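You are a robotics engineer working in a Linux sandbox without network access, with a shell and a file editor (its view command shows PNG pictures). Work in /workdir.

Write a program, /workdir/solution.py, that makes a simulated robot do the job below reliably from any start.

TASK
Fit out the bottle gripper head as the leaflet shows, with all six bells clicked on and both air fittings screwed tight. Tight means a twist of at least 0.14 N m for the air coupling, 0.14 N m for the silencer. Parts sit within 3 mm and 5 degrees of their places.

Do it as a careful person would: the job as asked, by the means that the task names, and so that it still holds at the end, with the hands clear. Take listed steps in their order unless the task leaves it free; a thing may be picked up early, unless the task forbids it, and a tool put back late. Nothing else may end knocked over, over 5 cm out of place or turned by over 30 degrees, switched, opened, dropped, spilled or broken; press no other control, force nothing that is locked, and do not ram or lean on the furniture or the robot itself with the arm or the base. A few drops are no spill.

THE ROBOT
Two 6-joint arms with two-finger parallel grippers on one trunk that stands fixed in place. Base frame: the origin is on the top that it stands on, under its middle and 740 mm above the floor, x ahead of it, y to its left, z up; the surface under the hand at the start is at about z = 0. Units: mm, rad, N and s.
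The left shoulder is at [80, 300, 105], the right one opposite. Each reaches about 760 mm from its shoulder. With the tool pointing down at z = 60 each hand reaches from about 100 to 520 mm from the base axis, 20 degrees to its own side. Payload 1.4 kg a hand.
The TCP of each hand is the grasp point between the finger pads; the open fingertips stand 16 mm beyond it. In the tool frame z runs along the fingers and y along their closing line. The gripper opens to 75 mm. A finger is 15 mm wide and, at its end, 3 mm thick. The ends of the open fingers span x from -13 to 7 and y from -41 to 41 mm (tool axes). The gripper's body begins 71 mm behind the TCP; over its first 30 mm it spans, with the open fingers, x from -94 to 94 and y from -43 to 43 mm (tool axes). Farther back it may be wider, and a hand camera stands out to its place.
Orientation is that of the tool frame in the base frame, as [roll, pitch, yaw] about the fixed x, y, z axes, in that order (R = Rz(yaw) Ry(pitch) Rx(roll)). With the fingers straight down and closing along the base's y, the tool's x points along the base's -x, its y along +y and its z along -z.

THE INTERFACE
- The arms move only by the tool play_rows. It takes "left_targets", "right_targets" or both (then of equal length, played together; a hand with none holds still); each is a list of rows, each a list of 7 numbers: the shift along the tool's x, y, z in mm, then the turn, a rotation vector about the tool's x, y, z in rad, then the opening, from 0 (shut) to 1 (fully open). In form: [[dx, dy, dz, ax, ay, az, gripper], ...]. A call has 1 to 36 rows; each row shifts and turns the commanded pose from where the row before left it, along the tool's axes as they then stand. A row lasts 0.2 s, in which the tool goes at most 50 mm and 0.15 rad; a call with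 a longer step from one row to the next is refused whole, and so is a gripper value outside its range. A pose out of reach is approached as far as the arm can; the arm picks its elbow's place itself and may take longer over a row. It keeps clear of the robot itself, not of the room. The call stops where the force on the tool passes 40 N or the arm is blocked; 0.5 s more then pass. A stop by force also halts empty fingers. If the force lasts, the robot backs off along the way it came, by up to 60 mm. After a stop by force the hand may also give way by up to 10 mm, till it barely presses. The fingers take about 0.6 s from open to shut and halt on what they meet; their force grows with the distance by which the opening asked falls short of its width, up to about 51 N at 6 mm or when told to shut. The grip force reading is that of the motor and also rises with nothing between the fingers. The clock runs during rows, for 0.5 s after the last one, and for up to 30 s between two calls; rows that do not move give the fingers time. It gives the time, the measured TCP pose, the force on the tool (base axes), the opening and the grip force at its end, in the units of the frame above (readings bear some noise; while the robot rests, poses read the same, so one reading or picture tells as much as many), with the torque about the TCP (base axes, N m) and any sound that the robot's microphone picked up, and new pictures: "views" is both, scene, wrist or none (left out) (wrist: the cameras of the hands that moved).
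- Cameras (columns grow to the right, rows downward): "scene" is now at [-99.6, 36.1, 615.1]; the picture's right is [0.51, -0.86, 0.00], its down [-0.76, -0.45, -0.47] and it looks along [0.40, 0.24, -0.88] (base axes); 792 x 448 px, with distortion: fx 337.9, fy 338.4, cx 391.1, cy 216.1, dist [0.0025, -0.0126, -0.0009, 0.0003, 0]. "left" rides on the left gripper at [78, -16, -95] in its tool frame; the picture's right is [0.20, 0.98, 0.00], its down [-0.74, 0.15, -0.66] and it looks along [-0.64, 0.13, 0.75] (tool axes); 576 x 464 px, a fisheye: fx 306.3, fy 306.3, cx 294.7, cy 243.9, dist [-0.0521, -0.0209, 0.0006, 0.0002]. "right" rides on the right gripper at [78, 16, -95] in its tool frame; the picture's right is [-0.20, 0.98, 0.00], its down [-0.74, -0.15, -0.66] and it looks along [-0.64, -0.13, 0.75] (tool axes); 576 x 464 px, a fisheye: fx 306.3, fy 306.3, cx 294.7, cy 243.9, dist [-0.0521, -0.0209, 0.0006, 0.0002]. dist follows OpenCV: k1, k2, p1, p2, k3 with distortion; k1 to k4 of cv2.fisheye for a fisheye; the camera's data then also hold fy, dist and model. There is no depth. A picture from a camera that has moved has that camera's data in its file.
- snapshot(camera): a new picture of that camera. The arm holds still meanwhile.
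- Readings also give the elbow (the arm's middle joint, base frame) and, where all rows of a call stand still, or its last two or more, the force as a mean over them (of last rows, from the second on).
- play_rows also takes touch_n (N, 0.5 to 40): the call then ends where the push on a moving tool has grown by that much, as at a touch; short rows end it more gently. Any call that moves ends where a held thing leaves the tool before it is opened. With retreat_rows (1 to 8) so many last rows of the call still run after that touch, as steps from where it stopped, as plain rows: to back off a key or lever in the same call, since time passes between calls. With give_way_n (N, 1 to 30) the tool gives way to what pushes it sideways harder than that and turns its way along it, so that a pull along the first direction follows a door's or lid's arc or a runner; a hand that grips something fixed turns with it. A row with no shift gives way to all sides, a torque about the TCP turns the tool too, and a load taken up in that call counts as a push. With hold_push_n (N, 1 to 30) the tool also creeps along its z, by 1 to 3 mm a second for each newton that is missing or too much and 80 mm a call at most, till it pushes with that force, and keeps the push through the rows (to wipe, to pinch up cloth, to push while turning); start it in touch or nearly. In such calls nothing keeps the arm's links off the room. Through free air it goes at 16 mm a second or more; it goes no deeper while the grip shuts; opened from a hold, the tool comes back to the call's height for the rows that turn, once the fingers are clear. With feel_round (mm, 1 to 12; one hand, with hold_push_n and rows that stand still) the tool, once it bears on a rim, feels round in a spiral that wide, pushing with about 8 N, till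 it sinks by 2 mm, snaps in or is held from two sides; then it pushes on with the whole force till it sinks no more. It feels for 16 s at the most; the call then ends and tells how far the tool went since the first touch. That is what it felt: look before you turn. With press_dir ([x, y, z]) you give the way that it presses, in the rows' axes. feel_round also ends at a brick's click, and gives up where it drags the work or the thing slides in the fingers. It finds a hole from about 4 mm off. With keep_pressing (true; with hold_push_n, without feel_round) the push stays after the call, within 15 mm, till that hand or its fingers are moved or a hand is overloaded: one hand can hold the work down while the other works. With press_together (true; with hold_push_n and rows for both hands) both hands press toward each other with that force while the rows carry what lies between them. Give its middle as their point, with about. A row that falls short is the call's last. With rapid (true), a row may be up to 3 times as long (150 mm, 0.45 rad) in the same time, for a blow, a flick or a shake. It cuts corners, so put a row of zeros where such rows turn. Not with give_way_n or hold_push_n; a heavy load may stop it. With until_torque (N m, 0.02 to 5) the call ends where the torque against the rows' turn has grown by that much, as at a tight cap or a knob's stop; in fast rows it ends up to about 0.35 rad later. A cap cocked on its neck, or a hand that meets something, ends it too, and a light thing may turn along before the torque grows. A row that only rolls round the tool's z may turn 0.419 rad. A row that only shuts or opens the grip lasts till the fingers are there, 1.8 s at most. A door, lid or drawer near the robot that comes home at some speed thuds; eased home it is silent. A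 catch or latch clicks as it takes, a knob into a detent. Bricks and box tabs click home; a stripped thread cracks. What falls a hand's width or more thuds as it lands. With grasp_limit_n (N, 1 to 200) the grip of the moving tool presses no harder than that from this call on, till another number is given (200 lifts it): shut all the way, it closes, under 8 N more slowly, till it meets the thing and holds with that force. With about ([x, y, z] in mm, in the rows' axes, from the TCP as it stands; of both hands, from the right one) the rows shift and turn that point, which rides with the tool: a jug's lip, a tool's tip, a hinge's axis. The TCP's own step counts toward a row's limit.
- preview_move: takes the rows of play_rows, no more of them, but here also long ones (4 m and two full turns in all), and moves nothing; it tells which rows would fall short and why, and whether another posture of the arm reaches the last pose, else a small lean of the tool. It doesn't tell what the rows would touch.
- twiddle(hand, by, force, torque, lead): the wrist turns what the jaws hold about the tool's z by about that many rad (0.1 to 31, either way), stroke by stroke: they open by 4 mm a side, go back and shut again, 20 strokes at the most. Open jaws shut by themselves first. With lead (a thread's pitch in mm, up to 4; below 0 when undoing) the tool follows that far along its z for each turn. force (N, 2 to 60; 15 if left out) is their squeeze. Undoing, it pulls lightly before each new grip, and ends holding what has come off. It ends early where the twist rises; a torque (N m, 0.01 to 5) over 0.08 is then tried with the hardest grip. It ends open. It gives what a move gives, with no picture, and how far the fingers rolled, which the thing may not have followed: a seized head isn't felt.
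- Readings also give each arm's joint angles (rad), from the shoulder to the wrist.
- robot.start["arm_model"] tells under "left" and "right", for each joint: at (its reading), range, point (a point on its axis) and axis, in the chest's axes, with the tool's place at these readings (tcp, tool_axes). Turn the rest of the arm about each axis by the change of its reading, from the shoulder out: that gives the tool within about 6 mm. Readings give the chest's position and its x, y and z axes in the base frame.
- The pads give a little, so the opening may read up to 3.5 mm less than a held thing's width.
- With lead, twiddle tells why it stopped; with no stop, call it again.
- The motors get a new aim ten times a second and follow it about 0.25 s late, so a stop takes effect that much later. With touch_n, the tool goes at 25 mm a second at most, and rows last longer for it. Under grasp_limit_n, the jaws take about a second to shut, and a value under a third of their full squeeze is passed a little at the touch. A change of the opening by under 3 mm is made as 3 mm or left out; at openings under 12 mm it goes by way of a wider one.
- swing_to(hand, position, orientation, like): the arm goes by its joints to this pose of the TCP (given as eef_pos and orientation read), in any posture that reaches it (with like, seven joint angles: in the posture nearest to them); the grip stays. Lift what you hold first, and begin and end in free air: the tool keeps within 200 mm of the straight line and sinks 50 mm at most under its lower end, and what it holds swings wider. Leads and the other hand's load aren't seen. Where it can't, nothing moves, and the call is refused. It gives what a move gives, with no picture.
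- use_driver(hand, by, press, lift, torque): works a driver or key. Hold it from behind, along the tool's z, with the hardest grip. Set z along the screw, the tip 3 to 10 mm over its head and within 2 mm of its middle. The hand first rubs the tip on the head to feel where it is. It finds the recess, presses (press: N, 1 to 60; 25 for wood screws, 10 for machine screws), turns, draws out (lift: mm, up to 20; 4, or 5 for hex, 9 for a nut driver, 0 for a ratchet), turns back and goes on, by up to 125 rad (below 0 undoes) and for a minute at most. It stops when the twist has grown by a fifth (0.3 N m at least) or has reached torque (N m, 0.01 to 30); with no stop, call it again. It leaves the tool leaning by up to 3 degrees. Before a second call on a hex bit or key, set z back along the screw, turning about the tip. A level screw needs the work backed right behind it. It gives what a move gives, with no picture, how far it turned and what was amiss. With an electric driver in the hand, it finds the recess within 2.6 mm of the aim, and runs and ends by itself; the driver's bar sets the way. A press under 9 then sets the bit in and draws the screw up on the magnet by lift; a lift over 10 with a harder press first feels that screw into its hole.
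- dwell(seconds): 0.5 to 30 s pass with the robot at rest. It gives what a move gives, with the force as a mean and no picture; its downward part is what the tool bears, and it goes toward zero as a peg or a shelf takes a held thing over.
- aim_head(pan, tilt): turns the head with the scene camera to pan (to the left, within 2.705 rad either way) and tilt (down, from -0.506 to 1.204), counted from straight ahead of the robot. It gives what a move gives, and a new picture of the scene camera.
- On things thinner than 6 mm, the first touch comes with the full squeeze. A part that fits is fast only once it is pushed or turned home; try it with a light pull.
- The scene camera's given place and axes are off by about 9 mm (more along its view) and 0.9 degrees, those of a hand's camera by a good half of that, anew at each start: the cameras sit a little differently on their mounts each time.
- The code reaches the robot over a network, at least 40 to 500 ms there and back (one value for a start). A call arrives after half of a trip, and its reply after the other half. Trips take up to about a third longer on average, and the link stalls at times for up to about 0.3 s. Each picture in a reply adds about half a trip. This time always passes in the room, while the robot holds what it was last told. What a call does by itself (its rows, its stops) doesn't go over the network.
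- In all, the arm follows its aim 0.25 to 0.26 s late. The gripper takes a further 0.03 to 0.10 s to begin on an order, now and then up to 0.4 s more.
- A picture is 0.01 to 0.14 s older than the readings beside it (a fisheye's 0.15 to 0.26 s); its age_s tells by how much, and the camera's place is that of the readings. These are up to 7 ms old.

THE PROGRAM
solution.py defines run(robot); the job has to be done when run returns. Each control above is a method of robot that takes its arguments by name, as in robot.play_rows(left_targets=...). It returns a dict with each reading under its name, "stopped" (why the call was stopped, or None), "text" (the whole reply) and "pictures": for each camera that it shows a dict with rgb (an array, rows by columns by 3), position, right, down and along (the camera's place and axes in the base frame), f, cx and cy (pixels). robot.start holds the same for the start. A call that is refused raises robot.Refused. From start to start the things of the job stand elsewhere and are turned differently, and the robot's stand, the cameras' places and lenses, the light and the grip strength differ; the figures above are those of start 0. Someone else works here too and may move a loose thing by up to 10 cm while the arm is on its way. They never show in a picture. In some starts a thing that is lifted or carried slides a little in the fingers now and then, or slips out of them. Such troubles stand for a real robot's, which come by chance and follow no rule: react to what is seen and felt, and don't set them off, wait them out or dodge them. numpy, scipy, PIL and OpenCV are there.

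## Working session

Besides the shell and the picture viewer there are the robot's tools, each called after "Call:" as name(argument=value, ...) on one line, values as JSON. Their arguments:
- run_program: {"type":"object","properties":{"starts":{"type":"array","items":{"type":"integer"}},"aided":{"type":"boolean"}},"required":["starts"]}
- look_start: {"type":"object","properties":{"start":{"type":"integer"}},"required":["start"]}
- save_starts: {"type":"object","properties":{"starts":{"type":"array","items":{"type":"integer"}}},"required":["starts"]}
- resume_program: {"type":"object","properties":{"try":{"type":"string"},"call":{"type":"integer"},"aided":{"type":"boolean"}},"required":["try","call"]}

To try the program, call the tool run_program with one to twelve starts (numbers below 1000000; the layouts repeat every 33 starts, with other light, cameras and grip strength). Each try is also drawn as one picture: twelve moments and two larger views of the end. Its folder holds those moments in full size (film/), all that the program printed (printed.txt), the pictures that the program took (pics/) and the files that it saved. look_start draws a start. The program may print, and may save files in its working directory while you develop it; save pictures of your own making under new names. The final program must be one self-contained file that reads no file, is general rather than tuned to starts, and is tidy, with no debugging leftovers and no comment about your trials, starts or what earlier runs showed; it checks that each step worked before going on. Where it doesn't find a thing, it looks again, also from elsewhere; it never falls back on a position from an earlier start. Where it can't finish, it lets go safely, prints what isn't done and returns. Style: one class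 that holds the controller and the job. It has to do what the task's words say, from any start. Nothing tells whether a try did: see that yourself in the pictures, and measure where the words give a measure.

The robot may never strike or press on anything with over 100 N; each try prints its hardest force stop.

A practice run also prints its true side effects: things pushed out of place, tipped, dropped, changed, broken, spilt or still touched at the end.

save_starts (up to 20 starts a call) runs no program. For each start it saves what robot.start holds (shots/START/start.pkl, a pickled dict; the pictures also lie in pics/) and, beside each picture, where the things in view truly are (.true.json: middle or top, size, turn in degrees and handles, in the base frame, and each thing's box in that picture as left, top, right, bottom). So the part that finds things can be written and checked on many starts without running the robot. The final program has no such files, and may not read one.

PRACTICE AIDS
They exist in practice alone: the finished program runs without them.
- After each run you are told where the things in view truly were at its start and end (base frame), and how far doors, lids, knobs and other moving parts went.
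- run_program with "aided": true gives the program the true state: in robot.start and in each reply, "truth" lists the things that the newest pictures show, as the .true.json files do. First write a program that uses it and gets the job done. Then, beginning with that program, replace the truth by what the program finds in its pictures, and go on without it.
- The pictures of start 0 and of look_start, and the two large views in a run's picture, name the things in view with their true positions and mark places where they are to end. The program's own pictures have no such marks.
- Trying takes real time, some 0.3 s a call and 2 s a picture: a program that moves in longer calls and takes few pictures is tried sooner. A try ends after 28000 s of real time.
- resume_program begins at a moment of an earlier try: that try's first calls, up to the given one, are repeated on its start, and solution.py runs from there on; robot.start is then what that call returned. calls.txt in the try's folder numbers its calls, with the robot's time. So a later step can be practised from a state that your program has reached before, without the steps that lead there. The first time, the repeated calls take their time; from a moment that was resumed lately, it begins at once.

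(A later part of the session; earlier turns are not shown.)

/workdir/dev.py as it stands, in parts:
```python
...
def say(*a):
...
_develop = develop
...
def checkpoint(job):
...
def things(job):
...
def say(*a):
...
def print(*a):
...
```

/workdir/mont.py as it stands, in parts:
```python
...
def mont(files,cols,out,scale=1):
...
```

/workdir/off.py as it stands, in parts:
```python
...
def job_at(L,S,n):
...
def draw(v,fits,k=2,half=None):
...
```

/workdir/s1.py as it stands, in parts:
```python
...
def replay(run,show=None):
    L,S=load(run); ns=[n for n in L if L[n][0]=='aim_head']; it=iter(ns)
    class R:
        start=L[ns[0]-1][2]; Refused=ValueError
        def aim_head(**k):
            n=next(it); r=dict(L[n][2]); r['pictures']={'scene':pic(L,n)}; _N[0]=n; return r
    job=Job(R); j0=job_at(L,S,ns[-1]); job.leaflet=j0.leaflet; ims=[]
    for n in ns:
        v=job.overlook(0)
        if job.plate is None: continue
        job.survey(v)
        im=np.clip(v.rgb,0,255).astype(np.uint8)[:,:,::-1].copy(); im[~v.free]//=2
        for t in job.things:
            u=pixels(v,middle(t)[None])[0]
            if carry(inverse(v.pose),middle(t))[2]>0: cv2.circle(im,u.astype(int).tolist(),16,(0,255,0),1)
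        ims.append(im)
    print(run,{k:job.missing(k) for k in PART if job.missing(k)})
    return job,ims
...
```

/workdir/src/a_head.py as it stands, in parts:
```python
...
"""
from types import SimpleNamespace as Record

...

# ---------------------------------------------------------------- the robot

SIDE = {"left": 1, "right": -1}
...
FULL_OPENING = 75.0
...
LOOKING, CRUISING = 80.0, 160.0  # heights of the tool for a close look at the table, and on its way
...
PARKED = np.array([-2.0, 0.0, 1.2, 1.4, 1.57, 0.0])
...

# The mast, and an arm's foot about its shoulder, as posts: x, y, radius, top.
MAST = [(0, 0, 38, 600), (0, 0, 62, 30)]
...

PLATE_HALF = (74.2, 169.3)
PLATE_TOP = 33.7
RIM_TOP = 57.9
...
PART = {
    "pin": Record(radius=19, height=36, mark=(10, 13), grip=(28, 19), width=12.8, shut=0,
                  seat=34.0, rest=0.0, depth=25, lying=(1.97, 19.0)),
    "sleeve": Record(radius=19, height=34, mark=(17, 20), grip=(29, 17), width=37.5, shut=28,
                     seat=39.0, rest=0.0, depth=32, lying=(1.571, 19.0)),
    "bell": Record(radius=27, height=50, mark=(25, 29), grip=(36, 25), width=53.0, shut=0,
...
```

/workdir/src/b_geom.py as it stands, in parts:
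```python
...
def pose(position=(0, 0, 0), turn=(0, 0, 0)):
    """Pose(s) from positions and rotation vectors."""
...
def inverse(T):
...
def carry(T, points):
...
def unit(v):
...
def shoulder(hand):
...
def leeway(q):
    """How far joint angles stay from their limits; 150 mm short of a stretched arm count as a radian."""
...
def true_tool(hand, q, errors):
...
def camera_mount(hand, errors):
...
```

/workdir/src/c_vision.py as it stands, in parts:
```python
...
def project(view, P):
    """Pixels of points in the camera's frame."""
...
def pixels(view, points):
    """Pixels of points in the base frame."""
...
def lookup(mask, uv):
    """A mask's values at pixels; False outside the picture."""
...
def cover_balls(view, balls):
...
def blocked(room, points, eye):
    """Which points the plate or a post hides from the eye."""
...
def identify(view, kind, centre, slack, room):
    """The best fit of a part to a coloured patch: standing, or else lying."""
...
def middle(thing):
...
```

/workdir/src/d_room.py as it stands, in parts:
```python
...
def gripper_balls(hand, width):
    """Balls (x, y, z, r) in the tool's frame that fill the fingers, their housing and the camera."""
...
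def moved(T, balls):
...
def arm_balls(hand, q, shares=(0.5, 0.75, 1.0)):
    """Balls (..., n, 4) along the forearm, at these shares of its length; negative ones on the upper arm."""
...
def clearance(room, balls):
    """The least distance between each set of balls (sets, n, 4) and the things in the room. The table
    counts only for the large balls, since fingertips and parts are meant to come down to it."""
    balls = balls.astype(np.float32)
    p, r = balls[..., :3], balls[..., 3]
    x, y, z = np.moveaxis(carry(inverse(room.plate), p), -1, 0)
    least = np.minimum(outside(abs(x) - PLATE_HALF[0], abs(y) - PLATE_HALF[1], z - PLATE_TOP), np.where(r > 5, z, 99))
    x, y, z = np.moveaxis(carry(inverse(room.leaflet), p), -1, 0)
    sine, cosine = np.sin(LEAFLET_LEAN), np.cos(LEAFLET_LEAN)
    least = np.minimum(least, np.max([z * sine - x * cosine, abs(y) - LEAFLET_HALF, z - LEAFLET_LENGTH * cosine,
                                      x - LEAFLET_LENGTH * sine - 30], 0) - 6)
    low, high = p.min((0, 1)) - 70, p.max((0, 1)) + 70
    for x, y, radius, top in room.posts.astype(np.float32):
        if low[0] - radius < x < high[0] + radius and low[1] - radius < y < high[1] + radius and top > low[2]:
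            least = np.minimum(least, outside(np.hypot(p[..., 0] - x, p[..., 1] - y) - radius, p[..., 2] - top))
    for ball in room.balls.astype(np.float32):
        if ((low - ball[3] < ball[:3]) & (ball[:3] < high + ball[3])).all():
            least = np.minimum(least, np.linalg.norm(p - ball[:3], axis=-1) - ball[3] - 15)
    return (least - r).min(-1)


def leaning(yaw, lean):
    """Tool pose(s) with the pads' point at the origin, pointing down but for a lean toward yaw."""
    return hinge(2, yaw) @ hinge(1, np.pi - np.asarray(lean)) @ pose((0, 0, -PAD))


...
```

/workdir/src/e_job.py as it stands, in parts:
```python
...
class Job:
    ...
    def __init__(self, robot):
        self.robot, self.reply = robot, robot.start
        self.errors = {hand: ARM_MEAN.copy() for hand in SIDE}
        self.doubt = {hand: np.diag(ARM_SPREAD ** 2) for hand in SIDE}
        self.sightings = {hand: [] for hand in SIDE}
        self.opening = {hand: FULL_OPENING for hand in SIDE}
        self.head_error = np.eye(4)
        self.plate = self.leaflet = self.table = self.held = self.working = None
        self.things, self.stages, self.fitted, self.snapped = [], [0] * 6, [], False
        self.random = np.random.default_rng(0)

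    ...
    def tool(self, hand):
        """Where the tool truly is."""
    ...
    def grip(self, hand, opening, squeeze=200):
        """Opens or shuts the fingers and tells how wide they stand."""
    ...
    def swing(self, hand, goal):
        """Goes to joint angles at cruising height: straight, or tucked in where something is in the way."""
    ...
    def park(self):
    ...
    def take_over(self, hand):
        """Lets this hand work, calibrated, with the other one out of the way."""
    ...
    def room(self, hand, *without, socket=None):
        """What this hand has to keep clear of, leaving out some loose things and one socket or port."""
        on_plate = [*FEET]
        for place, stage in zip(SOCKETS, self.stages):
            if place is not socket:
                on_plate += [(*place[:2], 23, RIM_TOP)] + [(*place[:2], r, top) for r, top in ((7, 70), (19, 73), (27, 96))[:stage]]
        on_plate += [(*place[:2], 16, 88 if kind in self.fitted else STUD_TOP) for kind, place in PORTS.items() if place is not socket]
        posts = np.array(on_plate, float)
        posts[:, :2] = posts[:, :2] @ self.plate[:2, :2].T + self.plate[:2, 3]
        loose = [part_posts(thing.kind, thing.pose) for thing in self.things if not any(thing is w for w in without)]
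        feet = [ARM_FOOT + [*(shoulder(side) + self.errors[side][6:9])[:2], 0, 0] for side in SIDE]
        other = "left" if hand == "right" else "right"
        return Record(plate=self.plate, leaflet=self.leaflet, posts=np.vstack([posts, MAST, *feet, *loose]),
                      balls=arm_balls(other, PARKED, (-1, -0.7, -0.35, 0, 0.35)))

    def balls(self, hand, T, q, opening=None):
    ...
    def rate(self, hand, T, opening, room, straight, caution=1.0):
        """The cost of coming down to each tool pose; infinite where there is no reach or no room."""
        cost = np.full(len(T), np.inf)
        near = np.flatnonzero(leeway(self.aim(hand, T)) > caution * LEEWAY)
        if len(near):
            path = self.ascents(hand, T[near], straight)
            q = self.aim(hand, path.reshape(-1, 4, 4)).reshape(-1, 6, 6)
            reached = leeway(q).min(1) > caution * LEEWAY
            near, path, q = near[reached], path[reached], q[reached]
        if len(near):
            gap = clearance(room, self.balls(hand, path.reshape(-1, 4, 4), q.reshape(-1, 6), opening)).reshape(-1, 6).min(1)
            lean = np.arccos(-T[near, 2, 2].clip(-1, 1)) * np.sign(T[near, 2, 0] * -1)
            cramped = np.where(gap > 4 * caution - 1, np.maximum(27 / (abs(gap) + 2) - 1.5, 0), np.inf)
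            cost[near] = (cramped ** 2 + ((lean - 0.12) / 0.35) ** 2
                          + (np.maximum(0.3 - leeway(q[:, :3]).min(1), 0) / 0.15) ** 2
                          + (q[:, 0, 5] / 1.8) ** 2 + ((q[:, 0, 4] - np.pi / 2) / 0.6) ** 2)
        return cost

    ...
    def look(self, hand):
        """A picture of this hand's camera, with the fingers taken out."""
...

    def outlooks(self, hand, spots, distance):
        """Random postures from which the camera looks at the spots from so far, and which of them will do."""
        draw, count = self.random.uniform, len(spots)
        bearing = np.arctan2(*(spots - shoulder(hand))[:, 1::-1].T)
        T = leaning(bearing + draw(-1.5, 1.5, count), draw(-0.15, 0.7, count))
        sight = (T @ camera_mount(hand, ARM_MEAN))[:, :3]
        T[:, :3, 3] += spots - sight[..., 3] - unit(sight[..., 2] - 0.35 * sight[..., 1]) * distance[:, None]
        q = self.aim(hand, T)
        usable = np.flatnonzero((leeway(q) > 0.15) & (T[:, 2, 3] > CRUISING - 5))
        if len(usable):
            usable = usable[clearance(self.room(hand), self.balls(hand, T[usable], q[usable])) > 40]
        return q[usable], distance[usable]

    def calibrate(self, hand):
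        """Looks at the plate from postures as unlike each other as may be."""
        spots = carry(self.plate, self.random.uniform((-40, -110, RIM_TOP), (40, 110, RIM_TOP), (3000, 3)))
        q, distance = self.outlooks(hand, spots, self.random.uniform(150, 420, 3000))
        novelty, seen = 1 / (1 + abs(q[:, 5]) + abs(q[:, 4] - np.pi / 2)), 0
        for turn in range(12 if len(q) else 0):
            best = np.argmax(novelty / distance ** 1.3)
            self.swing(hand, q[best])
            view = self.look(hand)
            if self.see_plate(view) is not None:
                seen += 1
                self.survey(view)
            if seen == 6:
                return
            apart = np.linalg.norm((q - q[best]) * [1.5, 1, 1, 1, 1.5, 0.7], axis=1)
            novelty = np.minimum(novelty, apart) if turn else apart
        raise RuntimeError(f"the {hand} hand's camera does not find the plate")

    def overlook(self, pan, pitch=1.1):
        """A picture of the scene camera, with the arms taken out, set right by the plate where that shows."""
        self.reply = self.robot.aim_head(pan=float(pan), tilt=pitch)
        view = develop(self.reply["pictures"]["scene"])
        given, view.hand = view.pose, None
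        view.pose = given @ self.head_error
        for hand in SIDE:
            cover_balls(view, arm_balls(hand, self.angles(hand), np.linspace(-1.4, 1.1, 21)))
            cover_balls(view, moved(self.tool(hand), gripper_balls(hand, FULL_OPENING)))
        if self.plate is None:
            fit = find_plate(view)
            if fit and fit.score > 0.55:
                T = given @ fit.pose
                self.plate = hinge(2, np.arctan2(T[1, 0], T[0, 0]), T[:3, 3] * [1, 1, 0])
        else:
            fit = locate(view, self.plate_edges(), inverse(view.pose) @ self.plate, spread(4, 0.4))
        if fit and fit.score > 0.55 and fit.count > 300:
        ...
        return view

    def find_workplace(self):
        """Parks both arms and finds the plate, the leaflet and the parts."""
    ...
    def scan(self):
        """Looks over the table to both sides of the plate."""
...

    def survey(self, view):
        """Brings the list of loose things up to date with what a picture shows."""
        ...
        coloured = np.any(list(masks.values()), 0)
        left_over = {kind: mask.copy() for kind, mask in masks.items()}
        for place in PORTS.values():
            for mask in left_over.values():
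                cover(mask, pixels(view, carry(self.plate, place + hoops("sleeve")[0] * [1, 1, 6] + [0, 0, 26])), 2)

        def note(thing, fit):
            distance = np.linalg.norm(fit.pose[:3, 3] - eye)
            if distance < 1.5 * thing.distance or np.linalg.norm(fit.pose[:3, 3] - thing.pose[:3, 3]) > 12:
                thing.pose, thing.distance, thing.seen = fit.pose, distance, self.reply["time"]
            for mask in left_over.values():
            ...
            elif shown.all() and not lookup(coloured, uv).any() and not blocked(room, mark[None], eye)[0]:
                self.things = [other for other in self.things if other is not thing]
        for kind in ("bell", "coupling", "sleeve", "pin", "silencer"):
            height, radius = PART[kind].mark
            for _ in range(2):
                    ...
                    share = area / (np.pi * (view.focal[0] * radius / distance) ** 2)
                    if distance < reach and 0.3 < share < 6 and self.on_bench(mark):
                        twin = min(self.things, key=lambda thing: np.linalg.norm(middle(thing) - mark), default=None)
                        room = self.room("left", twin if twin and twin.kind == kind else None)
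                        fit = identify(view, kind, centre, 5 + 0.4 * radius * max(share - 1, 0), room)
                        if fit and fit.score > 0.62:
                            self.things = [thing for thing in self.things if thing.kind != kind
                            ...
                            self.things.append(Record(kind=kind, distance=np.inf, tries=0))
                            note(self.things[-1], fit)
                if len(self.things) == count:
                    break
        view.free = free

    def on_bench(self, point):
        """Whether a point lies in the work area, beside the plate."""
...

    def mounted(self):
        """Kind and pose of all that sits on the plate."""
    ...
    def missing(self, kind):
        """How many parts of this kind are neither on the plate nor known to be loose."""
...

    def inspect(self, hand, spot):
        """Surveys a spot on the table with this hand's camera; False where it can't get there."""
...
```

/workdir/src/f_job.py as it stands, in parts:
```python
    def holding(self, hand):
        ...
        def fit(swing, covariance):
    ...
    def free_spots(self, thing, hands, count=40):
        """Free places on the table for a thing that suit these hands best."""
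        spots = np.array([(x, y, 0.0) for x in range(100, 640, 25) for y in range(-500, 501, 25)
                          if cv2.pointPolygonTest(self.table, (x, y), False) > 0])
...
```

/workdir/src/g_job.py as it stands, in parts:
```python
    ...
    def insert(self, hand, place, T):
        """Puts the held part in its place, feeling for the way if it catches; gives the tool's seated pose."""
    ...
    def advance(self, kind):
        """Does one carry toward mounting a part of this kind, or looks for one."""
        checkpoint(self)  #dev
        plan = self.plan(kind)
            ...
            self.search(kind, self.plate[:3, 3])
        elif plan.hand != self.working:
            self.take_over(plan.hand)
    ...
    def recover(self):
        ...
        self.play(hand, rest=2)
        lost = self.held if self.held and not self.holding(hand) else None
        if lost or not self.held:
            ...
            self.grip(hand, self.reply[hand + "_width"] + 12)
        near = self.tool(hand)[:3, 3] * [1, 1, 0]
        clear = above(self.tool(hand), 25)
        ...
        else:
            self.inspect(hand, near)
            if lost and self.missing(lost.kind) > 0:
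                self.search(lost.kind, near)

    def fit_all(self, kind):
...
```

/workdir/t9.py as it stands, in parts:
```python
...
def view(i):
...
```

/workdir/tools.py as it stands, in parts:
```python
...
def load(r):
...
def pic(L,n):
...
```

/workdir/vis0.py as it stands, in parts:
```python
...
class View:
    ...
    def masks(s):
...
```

View /workdir/v/a.png

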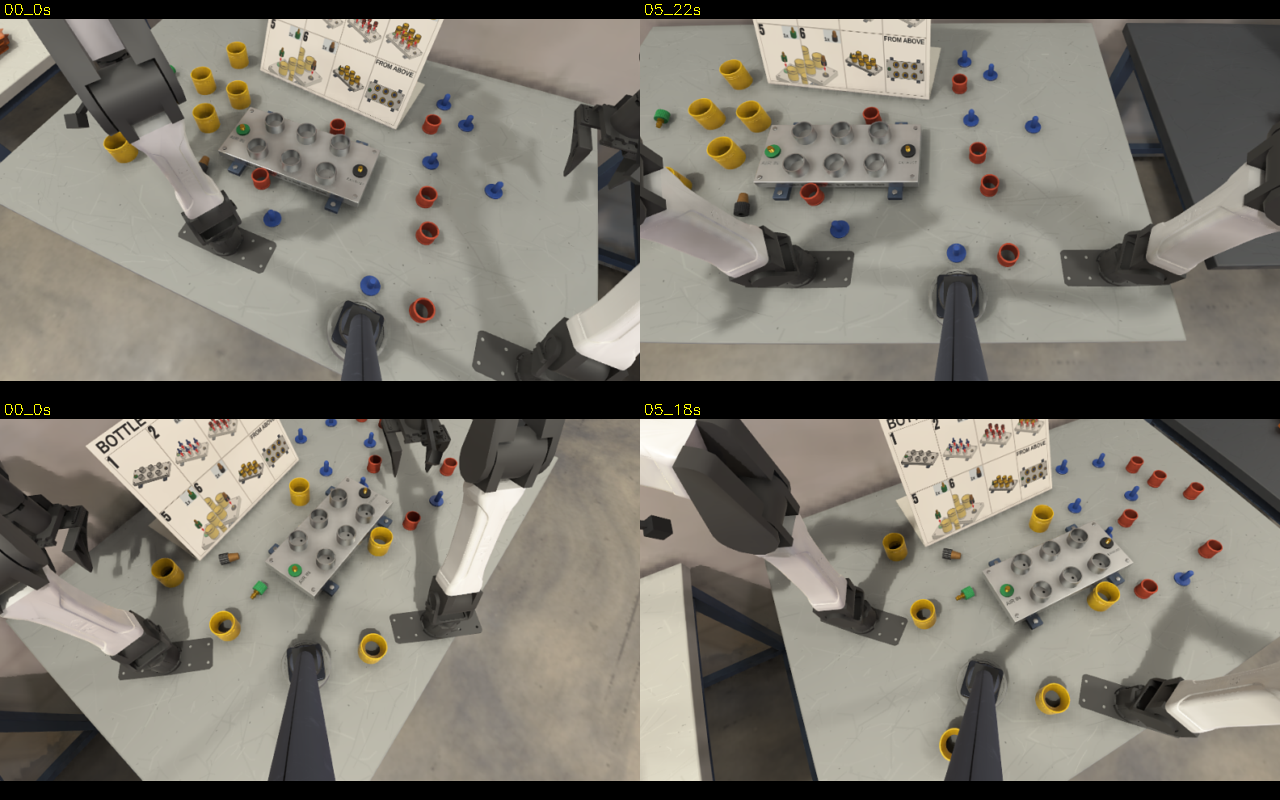

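```bash
cd /workdir && cat > s3.py <<'E'
exec(open('off.py').read())
ims=[]
for s in (1,2,7,12,19,21,22,27,28,29,31,32):
    L,S=load(f'014_start{s}/'); ns=[n for n in L if L[n][0]=='aim_head']; job=job_at(L,S,ns[-1])
    gx,gy=np.meshgrid(np.arange(700,-700,-5.),np.arange(900,-900,-5.),indexing='ij')
    P=carry(job.plate,np.column_stack([gx.ravel(),gy.ravel(),0*gx.ravel()]))
    acc=[]
    for n in ns:
        v=_develop(pic(L,n)); v.pose=v.pose@job.head_error
        C=carry(inverse(v.pose),P); u=project(v,C).astype(np.float32).reshape(*gx.shape,2)
        im=cv2.remap(v.rgb.astype(np.float32),u,None,cv2.INTER_LINEAR); ok=lookup(v.lit,u)&(C[:,2].reshape(gx.shape)>0); im[~ok]=np.nan; acc.append(im)
    im=np.nan_to_num(np.nanmedian(acc,0)).clip(0,255).astype(np.uint8)[:,:,::-1].copy()
    for x in (480,-560): cv2.line(im,(0,(700-x)//5),(360,(700-x)//5),(0,255,0),1)
    for y in (720,-720): cv2.line(im,((900-y)//5,0),((900-y)//5,280),(0,255,0),1)
    cv2.putText(im,str(s),(3,16),0,.6,(0,255,255),2); ims.append(im)
mont(ims,4,'v/a.png')
E
rm v/a.png; python3 s3.py 2>/dev/null
```

```text
(no output)
```

View /workdir/v/a.png

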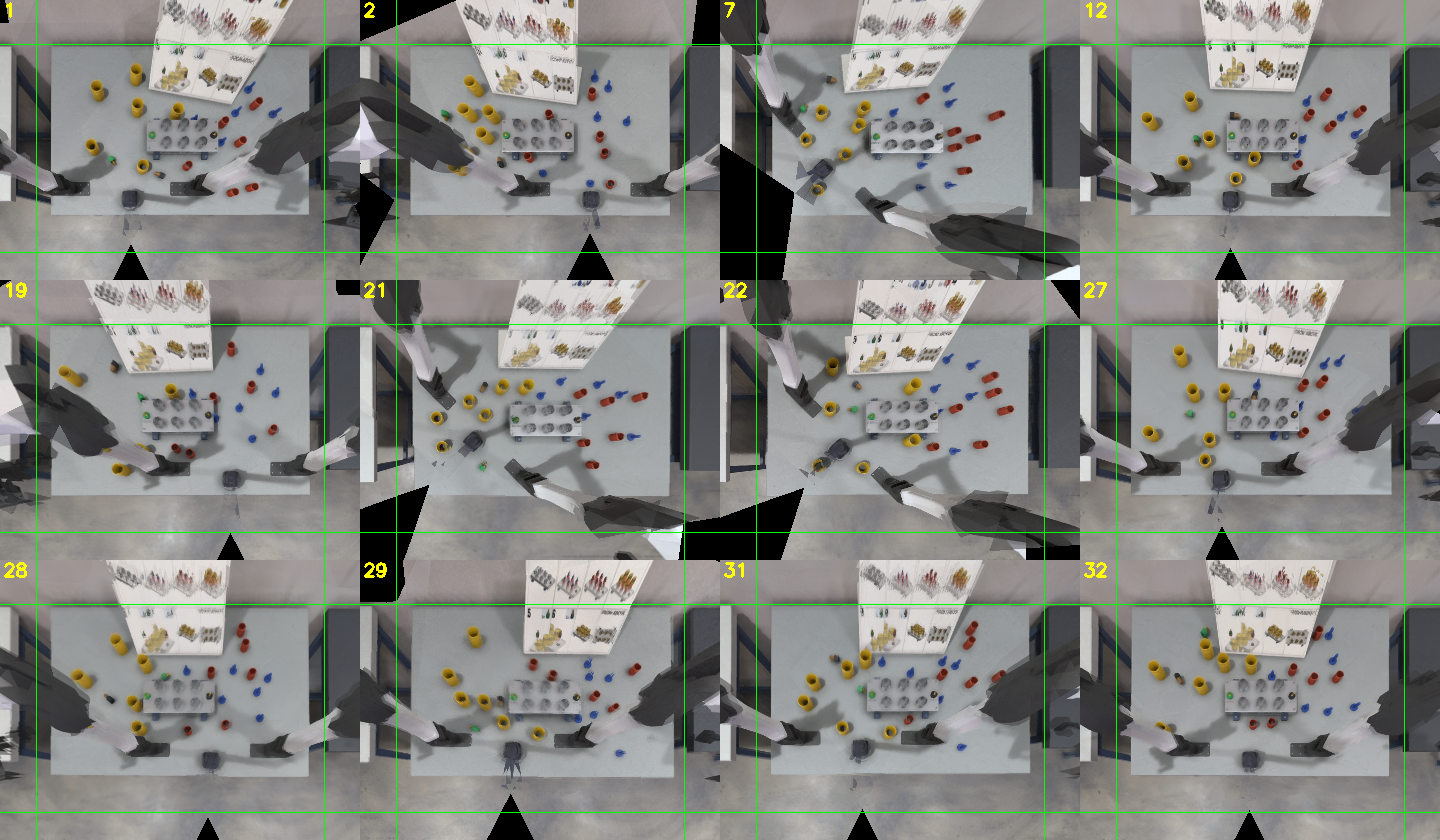

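```bash
cd /workdir && cat > s2.py <<'E'
exec(open('off.py').read())
ims=[]
for run,ns in (('014_start2/',(8,9,10)),('014_start28/',(8,9,10))):
  L,S=load(run)
  for n in ns:
    job=job_at(L,S,12); v=_develop(pic(L,n)); v.pose=v.pose@job.head_error
    im=cv2.resize(np.clip(v.rgb*1.5,0,255).astype(np.uint8)[:,:,::-1],None,fx=3,fy=3,interpolation=cv2.INTER_CUBIC)
    a=np.linspace(0,2*np.pi,60)
    def ring(x,y,r,z,c):
        u=pixels(v,np.column_stack([x+r*np.cos(a),y+r*np.sin(a),z+0*a]))*3+1
        cv2.polylines(im,[u.astype(np.int32)],True,c,1)
    ring(0,0,52,5,(0,255,0)); ring(0,0,45,50,(0,255,255))
    for z in (120,200,300): ring(-160*(z-120)/440,0,18,z,(255,255,0))
    c=pixels(v,np.array([[0,0,0.]]))[0]*3
    ims.append(cv2.getRectSubPix(im,(480,560),(float(c[0]),float(min(c[1]+80,1060)))))
mont(ims,3,'v/a.png')
E
rm v/a.png; python3 s2.py
```

```text
(no output)
```

View /workdir/v/a.png

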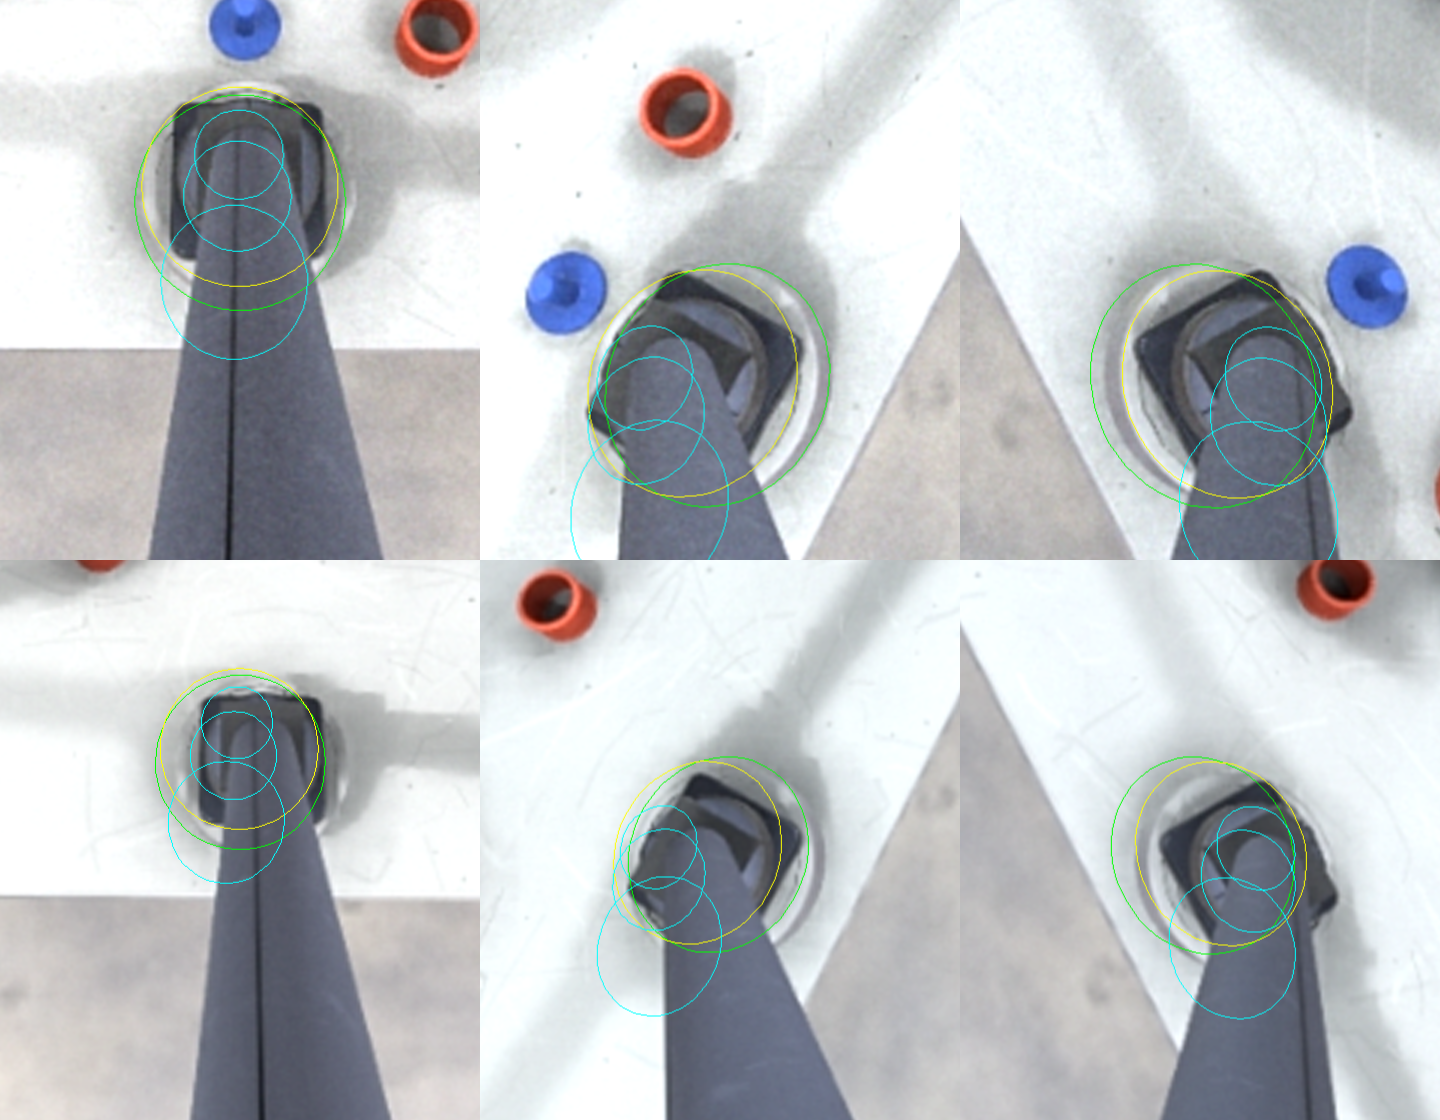

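```bash
cd /workdir && cp -r src src_bak2 && python3 - <<'E'
def sub(f,a,b,n=1):
    s=open('src/'+f).read(); assert s.count(a)>=1,(f,a); assert n==0 or s.count(a)==n,(f,a,s.count(a)); open('src/'+f,'w').write(s.replace(a,b))
def cut(f,a,b,new):
    s=open('src/'+f).read(); i=s.index(a); j=s.index(b,i) if b else len(s); open('src/'+f,'w').write(s[:i]+new+s[j:])
open('ed.py','w').write('''def sub(f,a,b,n=1):
    s=open('/workdir/src/'+f).read(); assert s.count(a)>=1,(f,a); assert n==0 or s.count(a)==n,(f,a,s.count(a)); open('/workdir/src/'+f,'w').write(s.replace(a,b))
def cut(f,a,b,new):
    s=open('/workdir/src/'+f).read(); i=s.index(a); j=s.index(b,i) if b else len(s); open('/workdir/src/'+f,'w').write(s[:i]+new+s[j:])
''')
cut('a_head.py','# The mast, and','# ------','''# The feet of the mast and of an arm as posts (x, y, radius, top), and the leaning mast as balls (x, y, z, radius).
MAST_FOOT = np.array([(0, 0, 54, 15), (0, 0, 48, 70), (0, 0, 30, 130)])
ARM_FOOT = np.array([(0, 0, 60, 160), (0, -70, 50, 12), (0, 70, 50, 12)])
MAST = np.linspace((0, 0, 110, 20), (-160, 0, 560, 20), 18)

''')
sub('a_head.py','PLATE_HALF = (74.2, 169.3)\n','''# The plate is bolted to a bench that stands before a wall; the bench's corners in the plate's frame.
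BENCH = np.array([(-375, -650), (475, 650)])
PLATE_HALF = (74.2, 169.3)
''')
sub('d_room.py','''    x, y, z = np.moveaxis(carry(inverse(room.leaflet), p), -1, 0)
''','''    least = np.minimum(least, BENCH[1, 0] - x)
    x, y, z = np.moveaxis(carry(inverse(room.leaflet), p), -1, 0)
''')
sub('d_room.py','ball[3] - 15)','ball[3] - 8)')
sub('d_room.py','def leaning(yaw','''def bench_spots(plate, step, margin):
    """A grid of points on the bench."""
    xs, ys = (np.arange(low + margin, high - margin, step) for low, high in BENCH.T)
    return carry(plate, [(x, y, 0) for x in xs for y in ys])


def on_bench(plate, point):
    x, y, _ = carry(inverse(plate), point)
    return (BENCH[0] < (x, y)).all() and ((x, y) < BENCH[1]).all() and (abs(x) > PLATE_HALF[0] or abs(y) > PLATE_HALF[1])


def leaning(yaw''')
sub('e_job.py','self.plate = self.leaflet = self.table = self.held = self.working = None','self.plate = self.leaflet = self.spots = self.unseen = self.held = self.working = None')
sub('e_job.py','''        feet = [ARM_FOOT + [*(shoulder(side) + self.errors[side][6:9])[:2], 0, 0] for side in SIDE]
        other = "left" if hand == "right" else "right"
        return Record(plate=self.plate, leaflet=self.leaflet, posts=np.vstack([posts, MAST, *feet, *loose]),
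                      balls=arm_balls(other, PARKED, (-1, -0.7, -0.35, 0, 0.35)))
''','''        shift = np.r_[self.errors[hand][6:8], 0, 0]
        feet = np.vstack([MAST_FOOT] + [ARM_FOOT + [*shoulder(side)[:2], 0, 0] for side in SIDE])
        other = arm_balls("left" if hand == "right" else "right", PARKED, (-1, -0.7, -0.35, 0, 0.35))
        return Record(plate=self.plate, leaflet=self.leaflet, posts=np.vstack([posts, feet + shift, *loose]),
                      balls=np.vstack([MAST, other]) + shift)
''')
sub('e_job.py','''            cover_balls(view, moved(self.tool(hand), gripper_balls(hand, FULL_OPENING)))
''','''            cover_balls(view, moved(self.tool(hand), gripper_balls(hand, FULL_OPENING)))
        cover_balls(view, MAST[:14])
''')
cut('e_job.py','                self.survey(view)\n                self.scan()','    def survey','''                spots = bench_spots(self.plate, 35, 30) + [0, 0, 20]
                self.spots = spots[clearance(self.room("left"), np.insert(spots, 3, 0, 1)[:, None]) > 12]
                self.unseen = np.ones(len(self.spots))
                self.survey(view)
                return
        raise RuntimeError("the plate and its leaflet are not to be seen")

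''')
sub('e_job.py','''        left_over = {kind: mask.copy() for kind, mask in masks.items()}
''','''        left_over = {kind: mask.copy() for kind, mask in masks.items()}
        uv = pixels(view, self.spots)
        shown = np.all([lookup(view.free, uv + nudge) for nudge in ((8, 8), (8, -8), (-8, 8), (-8, -8))], 0)
        shown &= (np.linalg.norm(self.spots - eye, axis=1) < reach) & ~blocked(self.room("left"), self.spots, eye)
        self.unseen[shown] *= 0.25
''')
sub('e_job.py','''                self.things = [other for other in self.things if other is not thing]
        for kind in ("bell",''','''                self.things = [other for other in self.things if other is not thing]
                self.suspect(mark, 130)
        for kind in ("bell",''')
sub('e_job.py','''                    if distance < reach and 0.3 < share < 6 and self.on_bench(mark):
''','''                    if distance < reach and 0.12 < share < 8 and on_bench(self.plate, mark):
''')
sub('e_job.py','''                        fit = identify(view, kind, centre, 5 + 0.4 * radius * max(share - 1, 0), room)
''','''                        fit = share > 0.3 and identify(view, kind, centre, 5 + 0.4 * radius * max(share - 1, 0), room)
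''')
sub('e_job.py','''                            note(self.things[-1], fit)
''','''                            note(self.things[-1], fit)
                        elif self.missing(kind) > 0 and not (twin and np.linalg.norm(middle(twin) - mark) < 25):
                            self.suspect(mark, 40, 2.0)
''')
sub('e_job.py','thing.pose, thing.distance, thing.seen = fit.pose, distance, self.reply["time"]','thing.pose, thing.distance = fit.pose, distance')
cut('e_job.py','    def on_bench','    def mounted','''    def suspect(self, point, radius, urge=1.0):
        """Marks the bench round a point as worth a look."""
        near = np.linalg.norm((self.spots - point)[:, :2], axis=1) < radius
        self.unseen[near] = np.maximum(self.unseen[near], urge)

''')
cut('e_job.py','    def inspect',None,'''    def inspect(self, spot):
        """Surveys a spot on the bench with the camera of the nearer hand that gets there."""
        for hand in sorted(SIDE, key=lambda hand: np.linalg.norm(spot - shoulder(hand)) - 150 * (hand == self.working)):
            q, distance = self.outlooks(hand, np.tile(spot, (400, 1)), self.random.uniform(200, 380, 400))
            room = self.room(hand)
            for k in np.argsort(distance / 100 + abs(q[:, 5]) + abs(q[:, 4] - np.pi / 2)):
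                eye = true_tool(hand, q[k], self.errors[hand]) @ camera_mount(hand, self.errors[hand])
                if not blocked(room, spot[None] + [0, 0, 5], eye[:3, 3])[0]:
                    self.take_over(hand)
                    self.swing(hand, q[k])
                    self.survey(self.look(hand))
                    return

    def search(self):
        """Looks for parts that are not accounted for, where the bench has been seen least: from above,
        then with the hands' cameras."""
        apart = np.linalg.norm(self.spots[:, None] - self.spots, axis=2)
        pans, inspected = [], np.zeros(len(self.spots), bool)
        for _ in range(30):
            self.unseen[inspected] = 0
            if self.unseen.max() < 0.3 or all(self.missing(kind) <= 0 for kind in PART):
                return
            k = np.argmax(self.unseen * (np.exp(-(apart / 70) ** 2) @ self.unseen + 10 * self.unseen))
            pan = np.clip(np.arctan2(self.spots[k, 1], self.spots[k, 0] + 160), -1.3, 1.3)
            say('search', self.spots[k].round(), self.unseen[k], {k: self.missing(k) for k in PART if self.missing(k)})  #dev
            if all(abs(pan - other) > 0.7 for other in pans):
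                pans.append(pan)
                self.survey(self.overlook(pan))
            else:
                self.inspect(self.spots[k])
                inspected |= apart[k] < 55

''')
cut('f_job.py','        spots = np.array([(x, y, 0.0)','        gap = clearance','''        spots = bench_spots(self.plate, 25, 90)
''')
cut('g_job.py','        checkpoint(self)  #dev','        elif plan.hand','''        self.search()
        checkpoint(self)  #dev
        plan = self.plan(kind)
        if plan is None:
            say(kind, 'no plan, missing', self.missing(kind)); things(self)  #dev
            self.park()
            self.unseen[:] = 1
''')
cut('g_job.py','        lost = self.held if','        near = self.tool','''        if self.held and not self.holding(hand):
            self.held = None
            self.unseen[:] = 0.5
        if not self.held:
            self.grip(hand, self.reply[hand + "_width"] + 12)
''')
sub('g_job.py','''            self.inspect(hand, near)
            if lost and self.missing(lost.kind) > 0:
                self.search(lost.kind, near)
''','''            self.suspect(near, 150, 2.0)
            self.inspect(near)
''')
E
cat > x6.py <<'E'
def experiment(job):
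    job.find_workplace()
    m=lambda: {k:job.missing(k) for k in PART if job.missing(k)}
    job.search()
    things(job); checkpoint(job)
    print(job.plate[:2,3].round(),int(np.degrees(np.arctan2(job.plate[1,0],job.plate[0,0]))),m(),job.reply['time'])
E
cat fake.py | head -60
```

```text
"""a kinematic dry run: no errors, start pictures only"""
import pickle,sys,numpy as np
exec(open('/workdir/solution.py').read())
s=pickle.load(open('shots/5/start.pkl','rb'))
class R:
    Refused=ValueError
    start=s
    def __init__(me): me.s=dict(s)
    def play_rows(me,**k):
        for h in SIDE:
            if h+'_targets' in k:
                T=pose(me.s[h+'_eef_pos'],Rotation.from_euler('xyz',me.s[h+'_orientation']).as_rotvec())
                for r in k[h+'_targets']:
                    assert np.linalg.norm(r[:3])<=50 and np.linalg.norm(r[3:6])<=.15,r
                    T=T@untwist(np.array(r[:6]))
                me.s[h+'_eef_pos']=T[:3,3]; me.s[h+'_orientation']=Rotation.from_matrix(T[:3,:3]).as_euler('xyz'); me.s[h+'_joint angles']=np.insert(joints(h,T),2,0)
                print(h,len(k[h+'_targets']),T[:3,3],joints(h,T))
        me.s['stopped']=None
        return dict(me.s)
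    def aim_head(me,**k): return dict(me.s)
_OUT='/tmp/'
run(R())
```

```bash
cd /workdir && python3 build.py exp=x6.py && cat > s4.py <<'E'
exec(open('off.py').read())
L,S=load('014_start19/'); job=job_at(L,S,12)
spots = bench_spots(job.plate, 35, 30) + [0, 0, 20]
job.spots = spots[clearance(job.room("left"), np.insert(spots, 3, 0, 1)[:, None]) > 12]; job.unseen=np.ones(len(job.spots))
v=_develop(pic(L,12)); v.hand=None; v.pose=v.pose@job.head_error; v.n=0
import time;t=time.time();job.survey(v);print(time.time()-t,len(job.spots),(job.unseen<1).sum())
job.take_over=lambda h:0; res=[]
job.swing=lambda h,q: res.append(h); job.look=lambda h:0; job.survey=lambda v:0
t=time.time()
for s in job.spots[::7]:
    n=len(res); job.inspect(s)
    if len(res)==n: print(s.round(),end=' ')
print(time.time()-t,len(res))
E
python3 s4.py
```

```text
[0] 1.0069472789764404 603 502Traceback (most recent call last):
  File "/workdir/s4.py", line 12, in <module>
    if len(res)==n: print(s.round(),end=' ')
                    ~~~~~^^^^^^^^^^^^^^^^^^^
TypeError: print() got an unexpected keyword argument 'end'
```

```bash
cd /workdir && cat >> off.py <<'E'
print=_print
E
python3 s4.py
```

```text
1.039113998413086 603 502
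[ -42. -368.   20.] [-46. 437.  20.] [  -7. -333.   20.] [-11. 367.  20.] [ 24. 437.  20.] [547. 790.  20.] [617. 755.  20.] [652. 756.  20.] [723. 616.  20.] [721. 861.  20.] 0.34226107597351074 77
```

```bash
cd /workdir && python3 - <<'E'
from ed import *
sub('e_job.py','''    def outlooks(self, hand, spots, distance):
''','''    def outlooks(self, hand, spots, distance, latitude=0.0):
''')
sub('e_job.py','''        T = leaning(bearing + draw(-1.5, 1.5, count), draw(-0.15, 0.7, count))
''','''        T = leaning(bearing + (1.5 + latitude) * draw(-1, 1, count), draw(-0.15 - 0.5 * latitude, 0.7, count))
        off_centre = 0.35 + latitude * draw(-0.1, 0.25, (count, 1))
''')
sub('e_job.py','unit(sight[..., 2] - 0.35 * sight[..., 1])','unit(sight[..., 2] - off_centre * sight[..., 1])')
sub('e_job.py','np.tile(spot, (400, 1)), self.random.uniform(200, 380, 400))','np.tile(spot, (2000, 1)), self.random.uniform(200, 390, 2000), 1.0)')
E
python3 s4.py; python3 build.py exp=x6.py
```

```text
1.177234411239624 603 502
[ -42. -368.   20.] [  -7. -333.   20.] [ 24. 437.  20.] [164. 368.  20.] [652. 756.  20.] [687. 686.  20.] [721. 861.  20.] 0.7498667240142822 80
```

```bash
cd /workdir && python3 - <<'E'
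from ed import *
sub('e_job.py','''                thing.pose, thing.distance = fit.pose, distance
''','''                thing.pose, thing.distance = fit.pose, distance
            self.unseen[np.linalg.norm(self.spots - middle(thing), axis=1) < PART[thing.kind].radius + 15] = 0
''')
E
cat >> s4.py <<'E'
for spot in ([24.,437,20],[164,368,20],[-7,-333,20]):
    spot=np.array(spot,float); h='left' if spot[1]>0 else 'right'
    q,d=job.outlooks(h,np.tile(spot,(2000,1)),job.random.uniform(200,390,2000),1.0); print(len(q),q[:3])
things(job)
E
python3 s4.py; cat /tmp/say.txt
```

```text
1.0891978740692139 603 502
[ -42. -368.   20.] [  -7. -333.   20.] [ 24. 437.  20.] [164. 368.  20.] [652. 756.  20.] [687. 686.  20.] [721. 861.  20.] 0.7429502010345459 80
1 [[-1.88 -0.74  2.15  1.36  1.56 -0.04]]
0 []
0 []
[0] pin [(424, 193, -1, 0, 817), (306, 78, 0, 0, 731), (433, -219, -1, 0, 846), (544, -143, -1, 0, 901), (358, -39, -1, 0, 764), (207, -105, -1, 0, 696)]
[0] sleeve [(396, 87, 0, 0, 784), (152, 268, 1, 0, 699), (127, 198, 1, 0, 670), (636, 3, -1, 0, 951), (245, -203, 0, 0, 739), (452, -96, -1, 0, 829)]
[0] bell [(414, 283, -3, 1, 834), (45, 529, -3, 0, 801), (491, 769, -1, 0, 1141)]
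[0] coupling [(388, 433, 13, 90, 865)]
[0] silencer [(570, 566, 13, 90, 1038)]
```

```bash
cd /workdir && python3 - <<'E'
from ed import *
cut('e_job.py','    def outlooks','        novelty, seen = 1','''    def outlooks(self, hand, spot, farthest):
        """Random postures at cruising height in which the camera has a free view of a spot, and its distances."""
        bearing = -SIDE[hand] * np.arctan2(*(spot - shoulder(hand))[1::-1])
        q = self.random.uniform((bearing - 1.2, -0.9, 0.5, 0.3, 0.9, -1.9), (bearing + 1.2, 1.2, 2.5, 1.38, 2.25, 1.9), (90000, 6))
        T = true_tool(hand, q, self.errors[hand])
        cameras, room = T @ camera_mount(hand, self.errors[hand]), self.room(hand)
        x, y, z = np.einsum("nij,ni->jn", cameras[:, :3, :3], spot - cameras[:, :3, 3])
        usable = np.flatnonzero((abs(x) < 0.35 * z) & (abs(y + 0.38 * z) < 0.25 * z) & (z < farthest) & (leeway(q) > 0.15)
                                & (T[:, 2, 3] > CRUISING - 5) & (T[:, 2, 2] < -0.72))
        if len(usable):
            usable = usable[clearance(room, self.balls(hand, T[usable], q[usable])) > 35]
        usable = [k for k in usable if not blocked(room, spot[None], cameras[k, :3, 3])[0]]
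        return q[usable], z[usable]

    def calibrate(self, hand):
        """Looks at the plate from postures as unlike each other as may be."""
        found = [self.outlooks(hand, spot, 420) for spot in carry(self.plate, [(0, y, 100) for y in (-80, 0, 80)])]
        q, distance = map(np.concatenate, zip(*found))
''')
sub('e_job.py','best = np.argmax(novelty / distance ** 1.3)','best = np.argmax(novelty / (distance + 50) ** 1.3)')
cut('e_job.py','            q, distance = self.outlooks(hand, np.tile','    def search','''            q, distance = self.outlooks(hand, spot, 370)
            if len(q):
                self.take_over(hand)
                self.swing(hand, q[np.argmin(distance / 100 + abs(q[:, 5]) / 2 + abs(q[:, 4] - np.pi / 2))])
                self.survey(self.look(hand))
                return

''')
E
cat > s4.py <<'E'
exec(open('off.py').read())
import time
for s in (19,7,22,1):
  L,S=load(f'014_start{s}/'); job=job_at(L,S,12); job.things=[]
  for h in SIDE:
    t=time.time(); found=[job.outlooks(h, spot, 420) for spot in carry(job.plate, [(0, y, 100) for y in (-80, 0, 80)])]
    print(s,h,[(len(q),len(d) and d.min().round()) for q,d in found],round(time.time()-t,1))
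for spot in ([24.,437,20],[164,368,20],[-7,-333,20],[-100,30,20],[60,0,20],[100,-420,20],[400,-600,20]):
    spot=np.array(spot,float); h='left' if spot[1]>0 else 'right'
    q,d=job.outlooks(h,spot,370); print(spot,len(q),len(d) and d.min(),q[:1])
E
python3 s4.py
```

```text
19 left [(276, np.float64(111.0)), (211, np.float64(109.0)), (228, np.float64(117.0))] 0.7
19 right [(331, np.float64(134.0)), (203, np.float64(170.0)), (78, np.float64(216.0))] 0.7Traceback (most recent call last):
  File "/workdir/s4.py", line 4, in <module>
    L,S=load(f'014_start{s}/'); job=job_at(L,S,12); job.things=[]
                                    ~~~~~~^^^^^^^^
  File "<string>", line 7, in job_at
  File "<string>", line 7, in R
KeyError: 12
```

```bash
cd /workdir && sed -i 's/job=job_at(L,S,12); job.things=\[\]/job=job_at(L,S,max(L)); job.things=[]/' s4.py && python3 s4.py
```

```text
19 left [(276, np.float64(111.0)), (211, np.float64(109.0)), (228, np.float64(117.0))] 0.7
19 right [(331, np.float64(134.0)), (203, np.float64(170.0)), (78, np.float64(216.0))] 0.7
7 left [(110, np.float64(190.0)), (234, np.float64(150.0)), (403, np.float64(144.0))] 0.6
7 right [(423, np.float64(115.0)), (395, np.float64(132.0)), (369, np.float64(119.0))] 0.8
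22 left [(281, np.float64(133.0)), (379, np.float64(118.0)), (465, np.float64(128.0))] 0.7
22 right [(407, np.float64(135.0)), (381, np.float64(130.0)), (382, np.float64(125.0))] 0.7
1 left [(94, np.float64(196.0)), (197, np.float64(156.0)), (351, np.float64(152.0))] 0.7
1 right [(214, np.float64(120.0)), (217, np.float64(113.0)), (297, np.float64(107.0))] 0.7
[ 24. 437.  20.] 2 195.54922035981593 [[-1.73 -0.49  2.02  1.34  1.72  1.82]]
[164. 368.  20.] 0 0 []
[  -7. -333.   20.] 0 0 []
[-100.   30.   20.] 188 195.59914316206684 [[ 2.52 -0.24  1.83  1.25  1.99  1.3 ]]
[60.  0. 20.] 186 210.35630927728238 [[ 0.95 -0.57  2.06  1.27  1.    0.16]]
[ 100. -420.   20.] 0 0 []
[ 400. -600.   20.] 399 203.90452109557037 [[ 0.08 -0.36  1.98  1.22  2.16 -0.55]]
```

```bash
cd /workdir && python3 - <<'E'
from ed import *
sub('e_job.py','def outlooks(self, hand, spot, farthest):','def outlooks(self, hand, spot, farthest, lowest):')
sub('e_job.py','Random postures at cruising height in which','Random postures in which')
sub('e_job.py','(bearing - 1.2, -0.9, 0.5, 0.3, 0.9, -1.9), (bearing + 1.2, 1.2, 2.5, 1.38, 2.25, 1.9)','(bearing - 1.2, -0.9, 0.5, 0.3, 0.9, -1.9), (bearing + 1.2, 1.2, 2.7, 1.38, 2.25, 1.9)')
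sub('e_job.py','(T[:, 2, 3] > CRUISING - 5) & (T[:, 2, 2] < -0.72)','(T[:, 2, 3] > lowest) & (T[:, 2, 2] < -0.72)')
sub('e_job.py','self.outlooks(hand, spot, 420)','self.outlooks(hand, spot, 420, CRUISING - 5)')
cut('e_job.py','        for hand in sorted(SIDE, key=lambda hand: np.linalg.norm(spot','            if len(q):','''        hands = sorted(SIDE, key=lambda hand: np.linalg.norm(spot - shoulder(hand)) - 150 * (hand == self.working))
        for hand, lowest in product(hands, (CRUISING - 5, 90)):
            q, distance = self.outlooks(hand, spot, 370, lowest)
''')
sub('a_head.py','from types import','from itertools import product\nfrom types import')
E
cat > s4.py <<'E'
exec(open('off.py').read())
L,S=load(f'014_start1/'); job=job_at(L,S,max(L)); job.things=[]
for r in (105,125,150,180):
  o=[]
  for a in (0,45,90,130,-45,-90):
    spot=np.array([60+r*np.cos(np.radians(a)),300+r*np.sin(np.radians(a)),20]); 
    o.append([len(job.outlooks(h,spot,370,z)[0]) for h,z in (('left',155),('left',90),('right',155))])
  print(r,o)
E
python3 s4.py
```

```text
105 [[0, 9, 93], [0, 12, 12], [0, 5, 0], [0, 7, 2], [0, 9, 143], [0, 9, 115]]
125 [[0, 21, 84], [0, 24, 11], [2, 21, 0], [0, 19, 2], [0, 21, 165], [0, 16, 139]]
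150 [[3, 68, 96], [7, 52, 9], [2, 66, 0], [6, 31, 1], [3, 60, 198], [1, 48, 142]]
180 [[29, 122, 78], [28, 129, 5], [32, 154, 0], [13, 95, 0], [24, 152, 227], [20, 89, 164]]
```

```bash
cd /workdir && python3 build.py exp=x6.py
```

```text
(no output)
```

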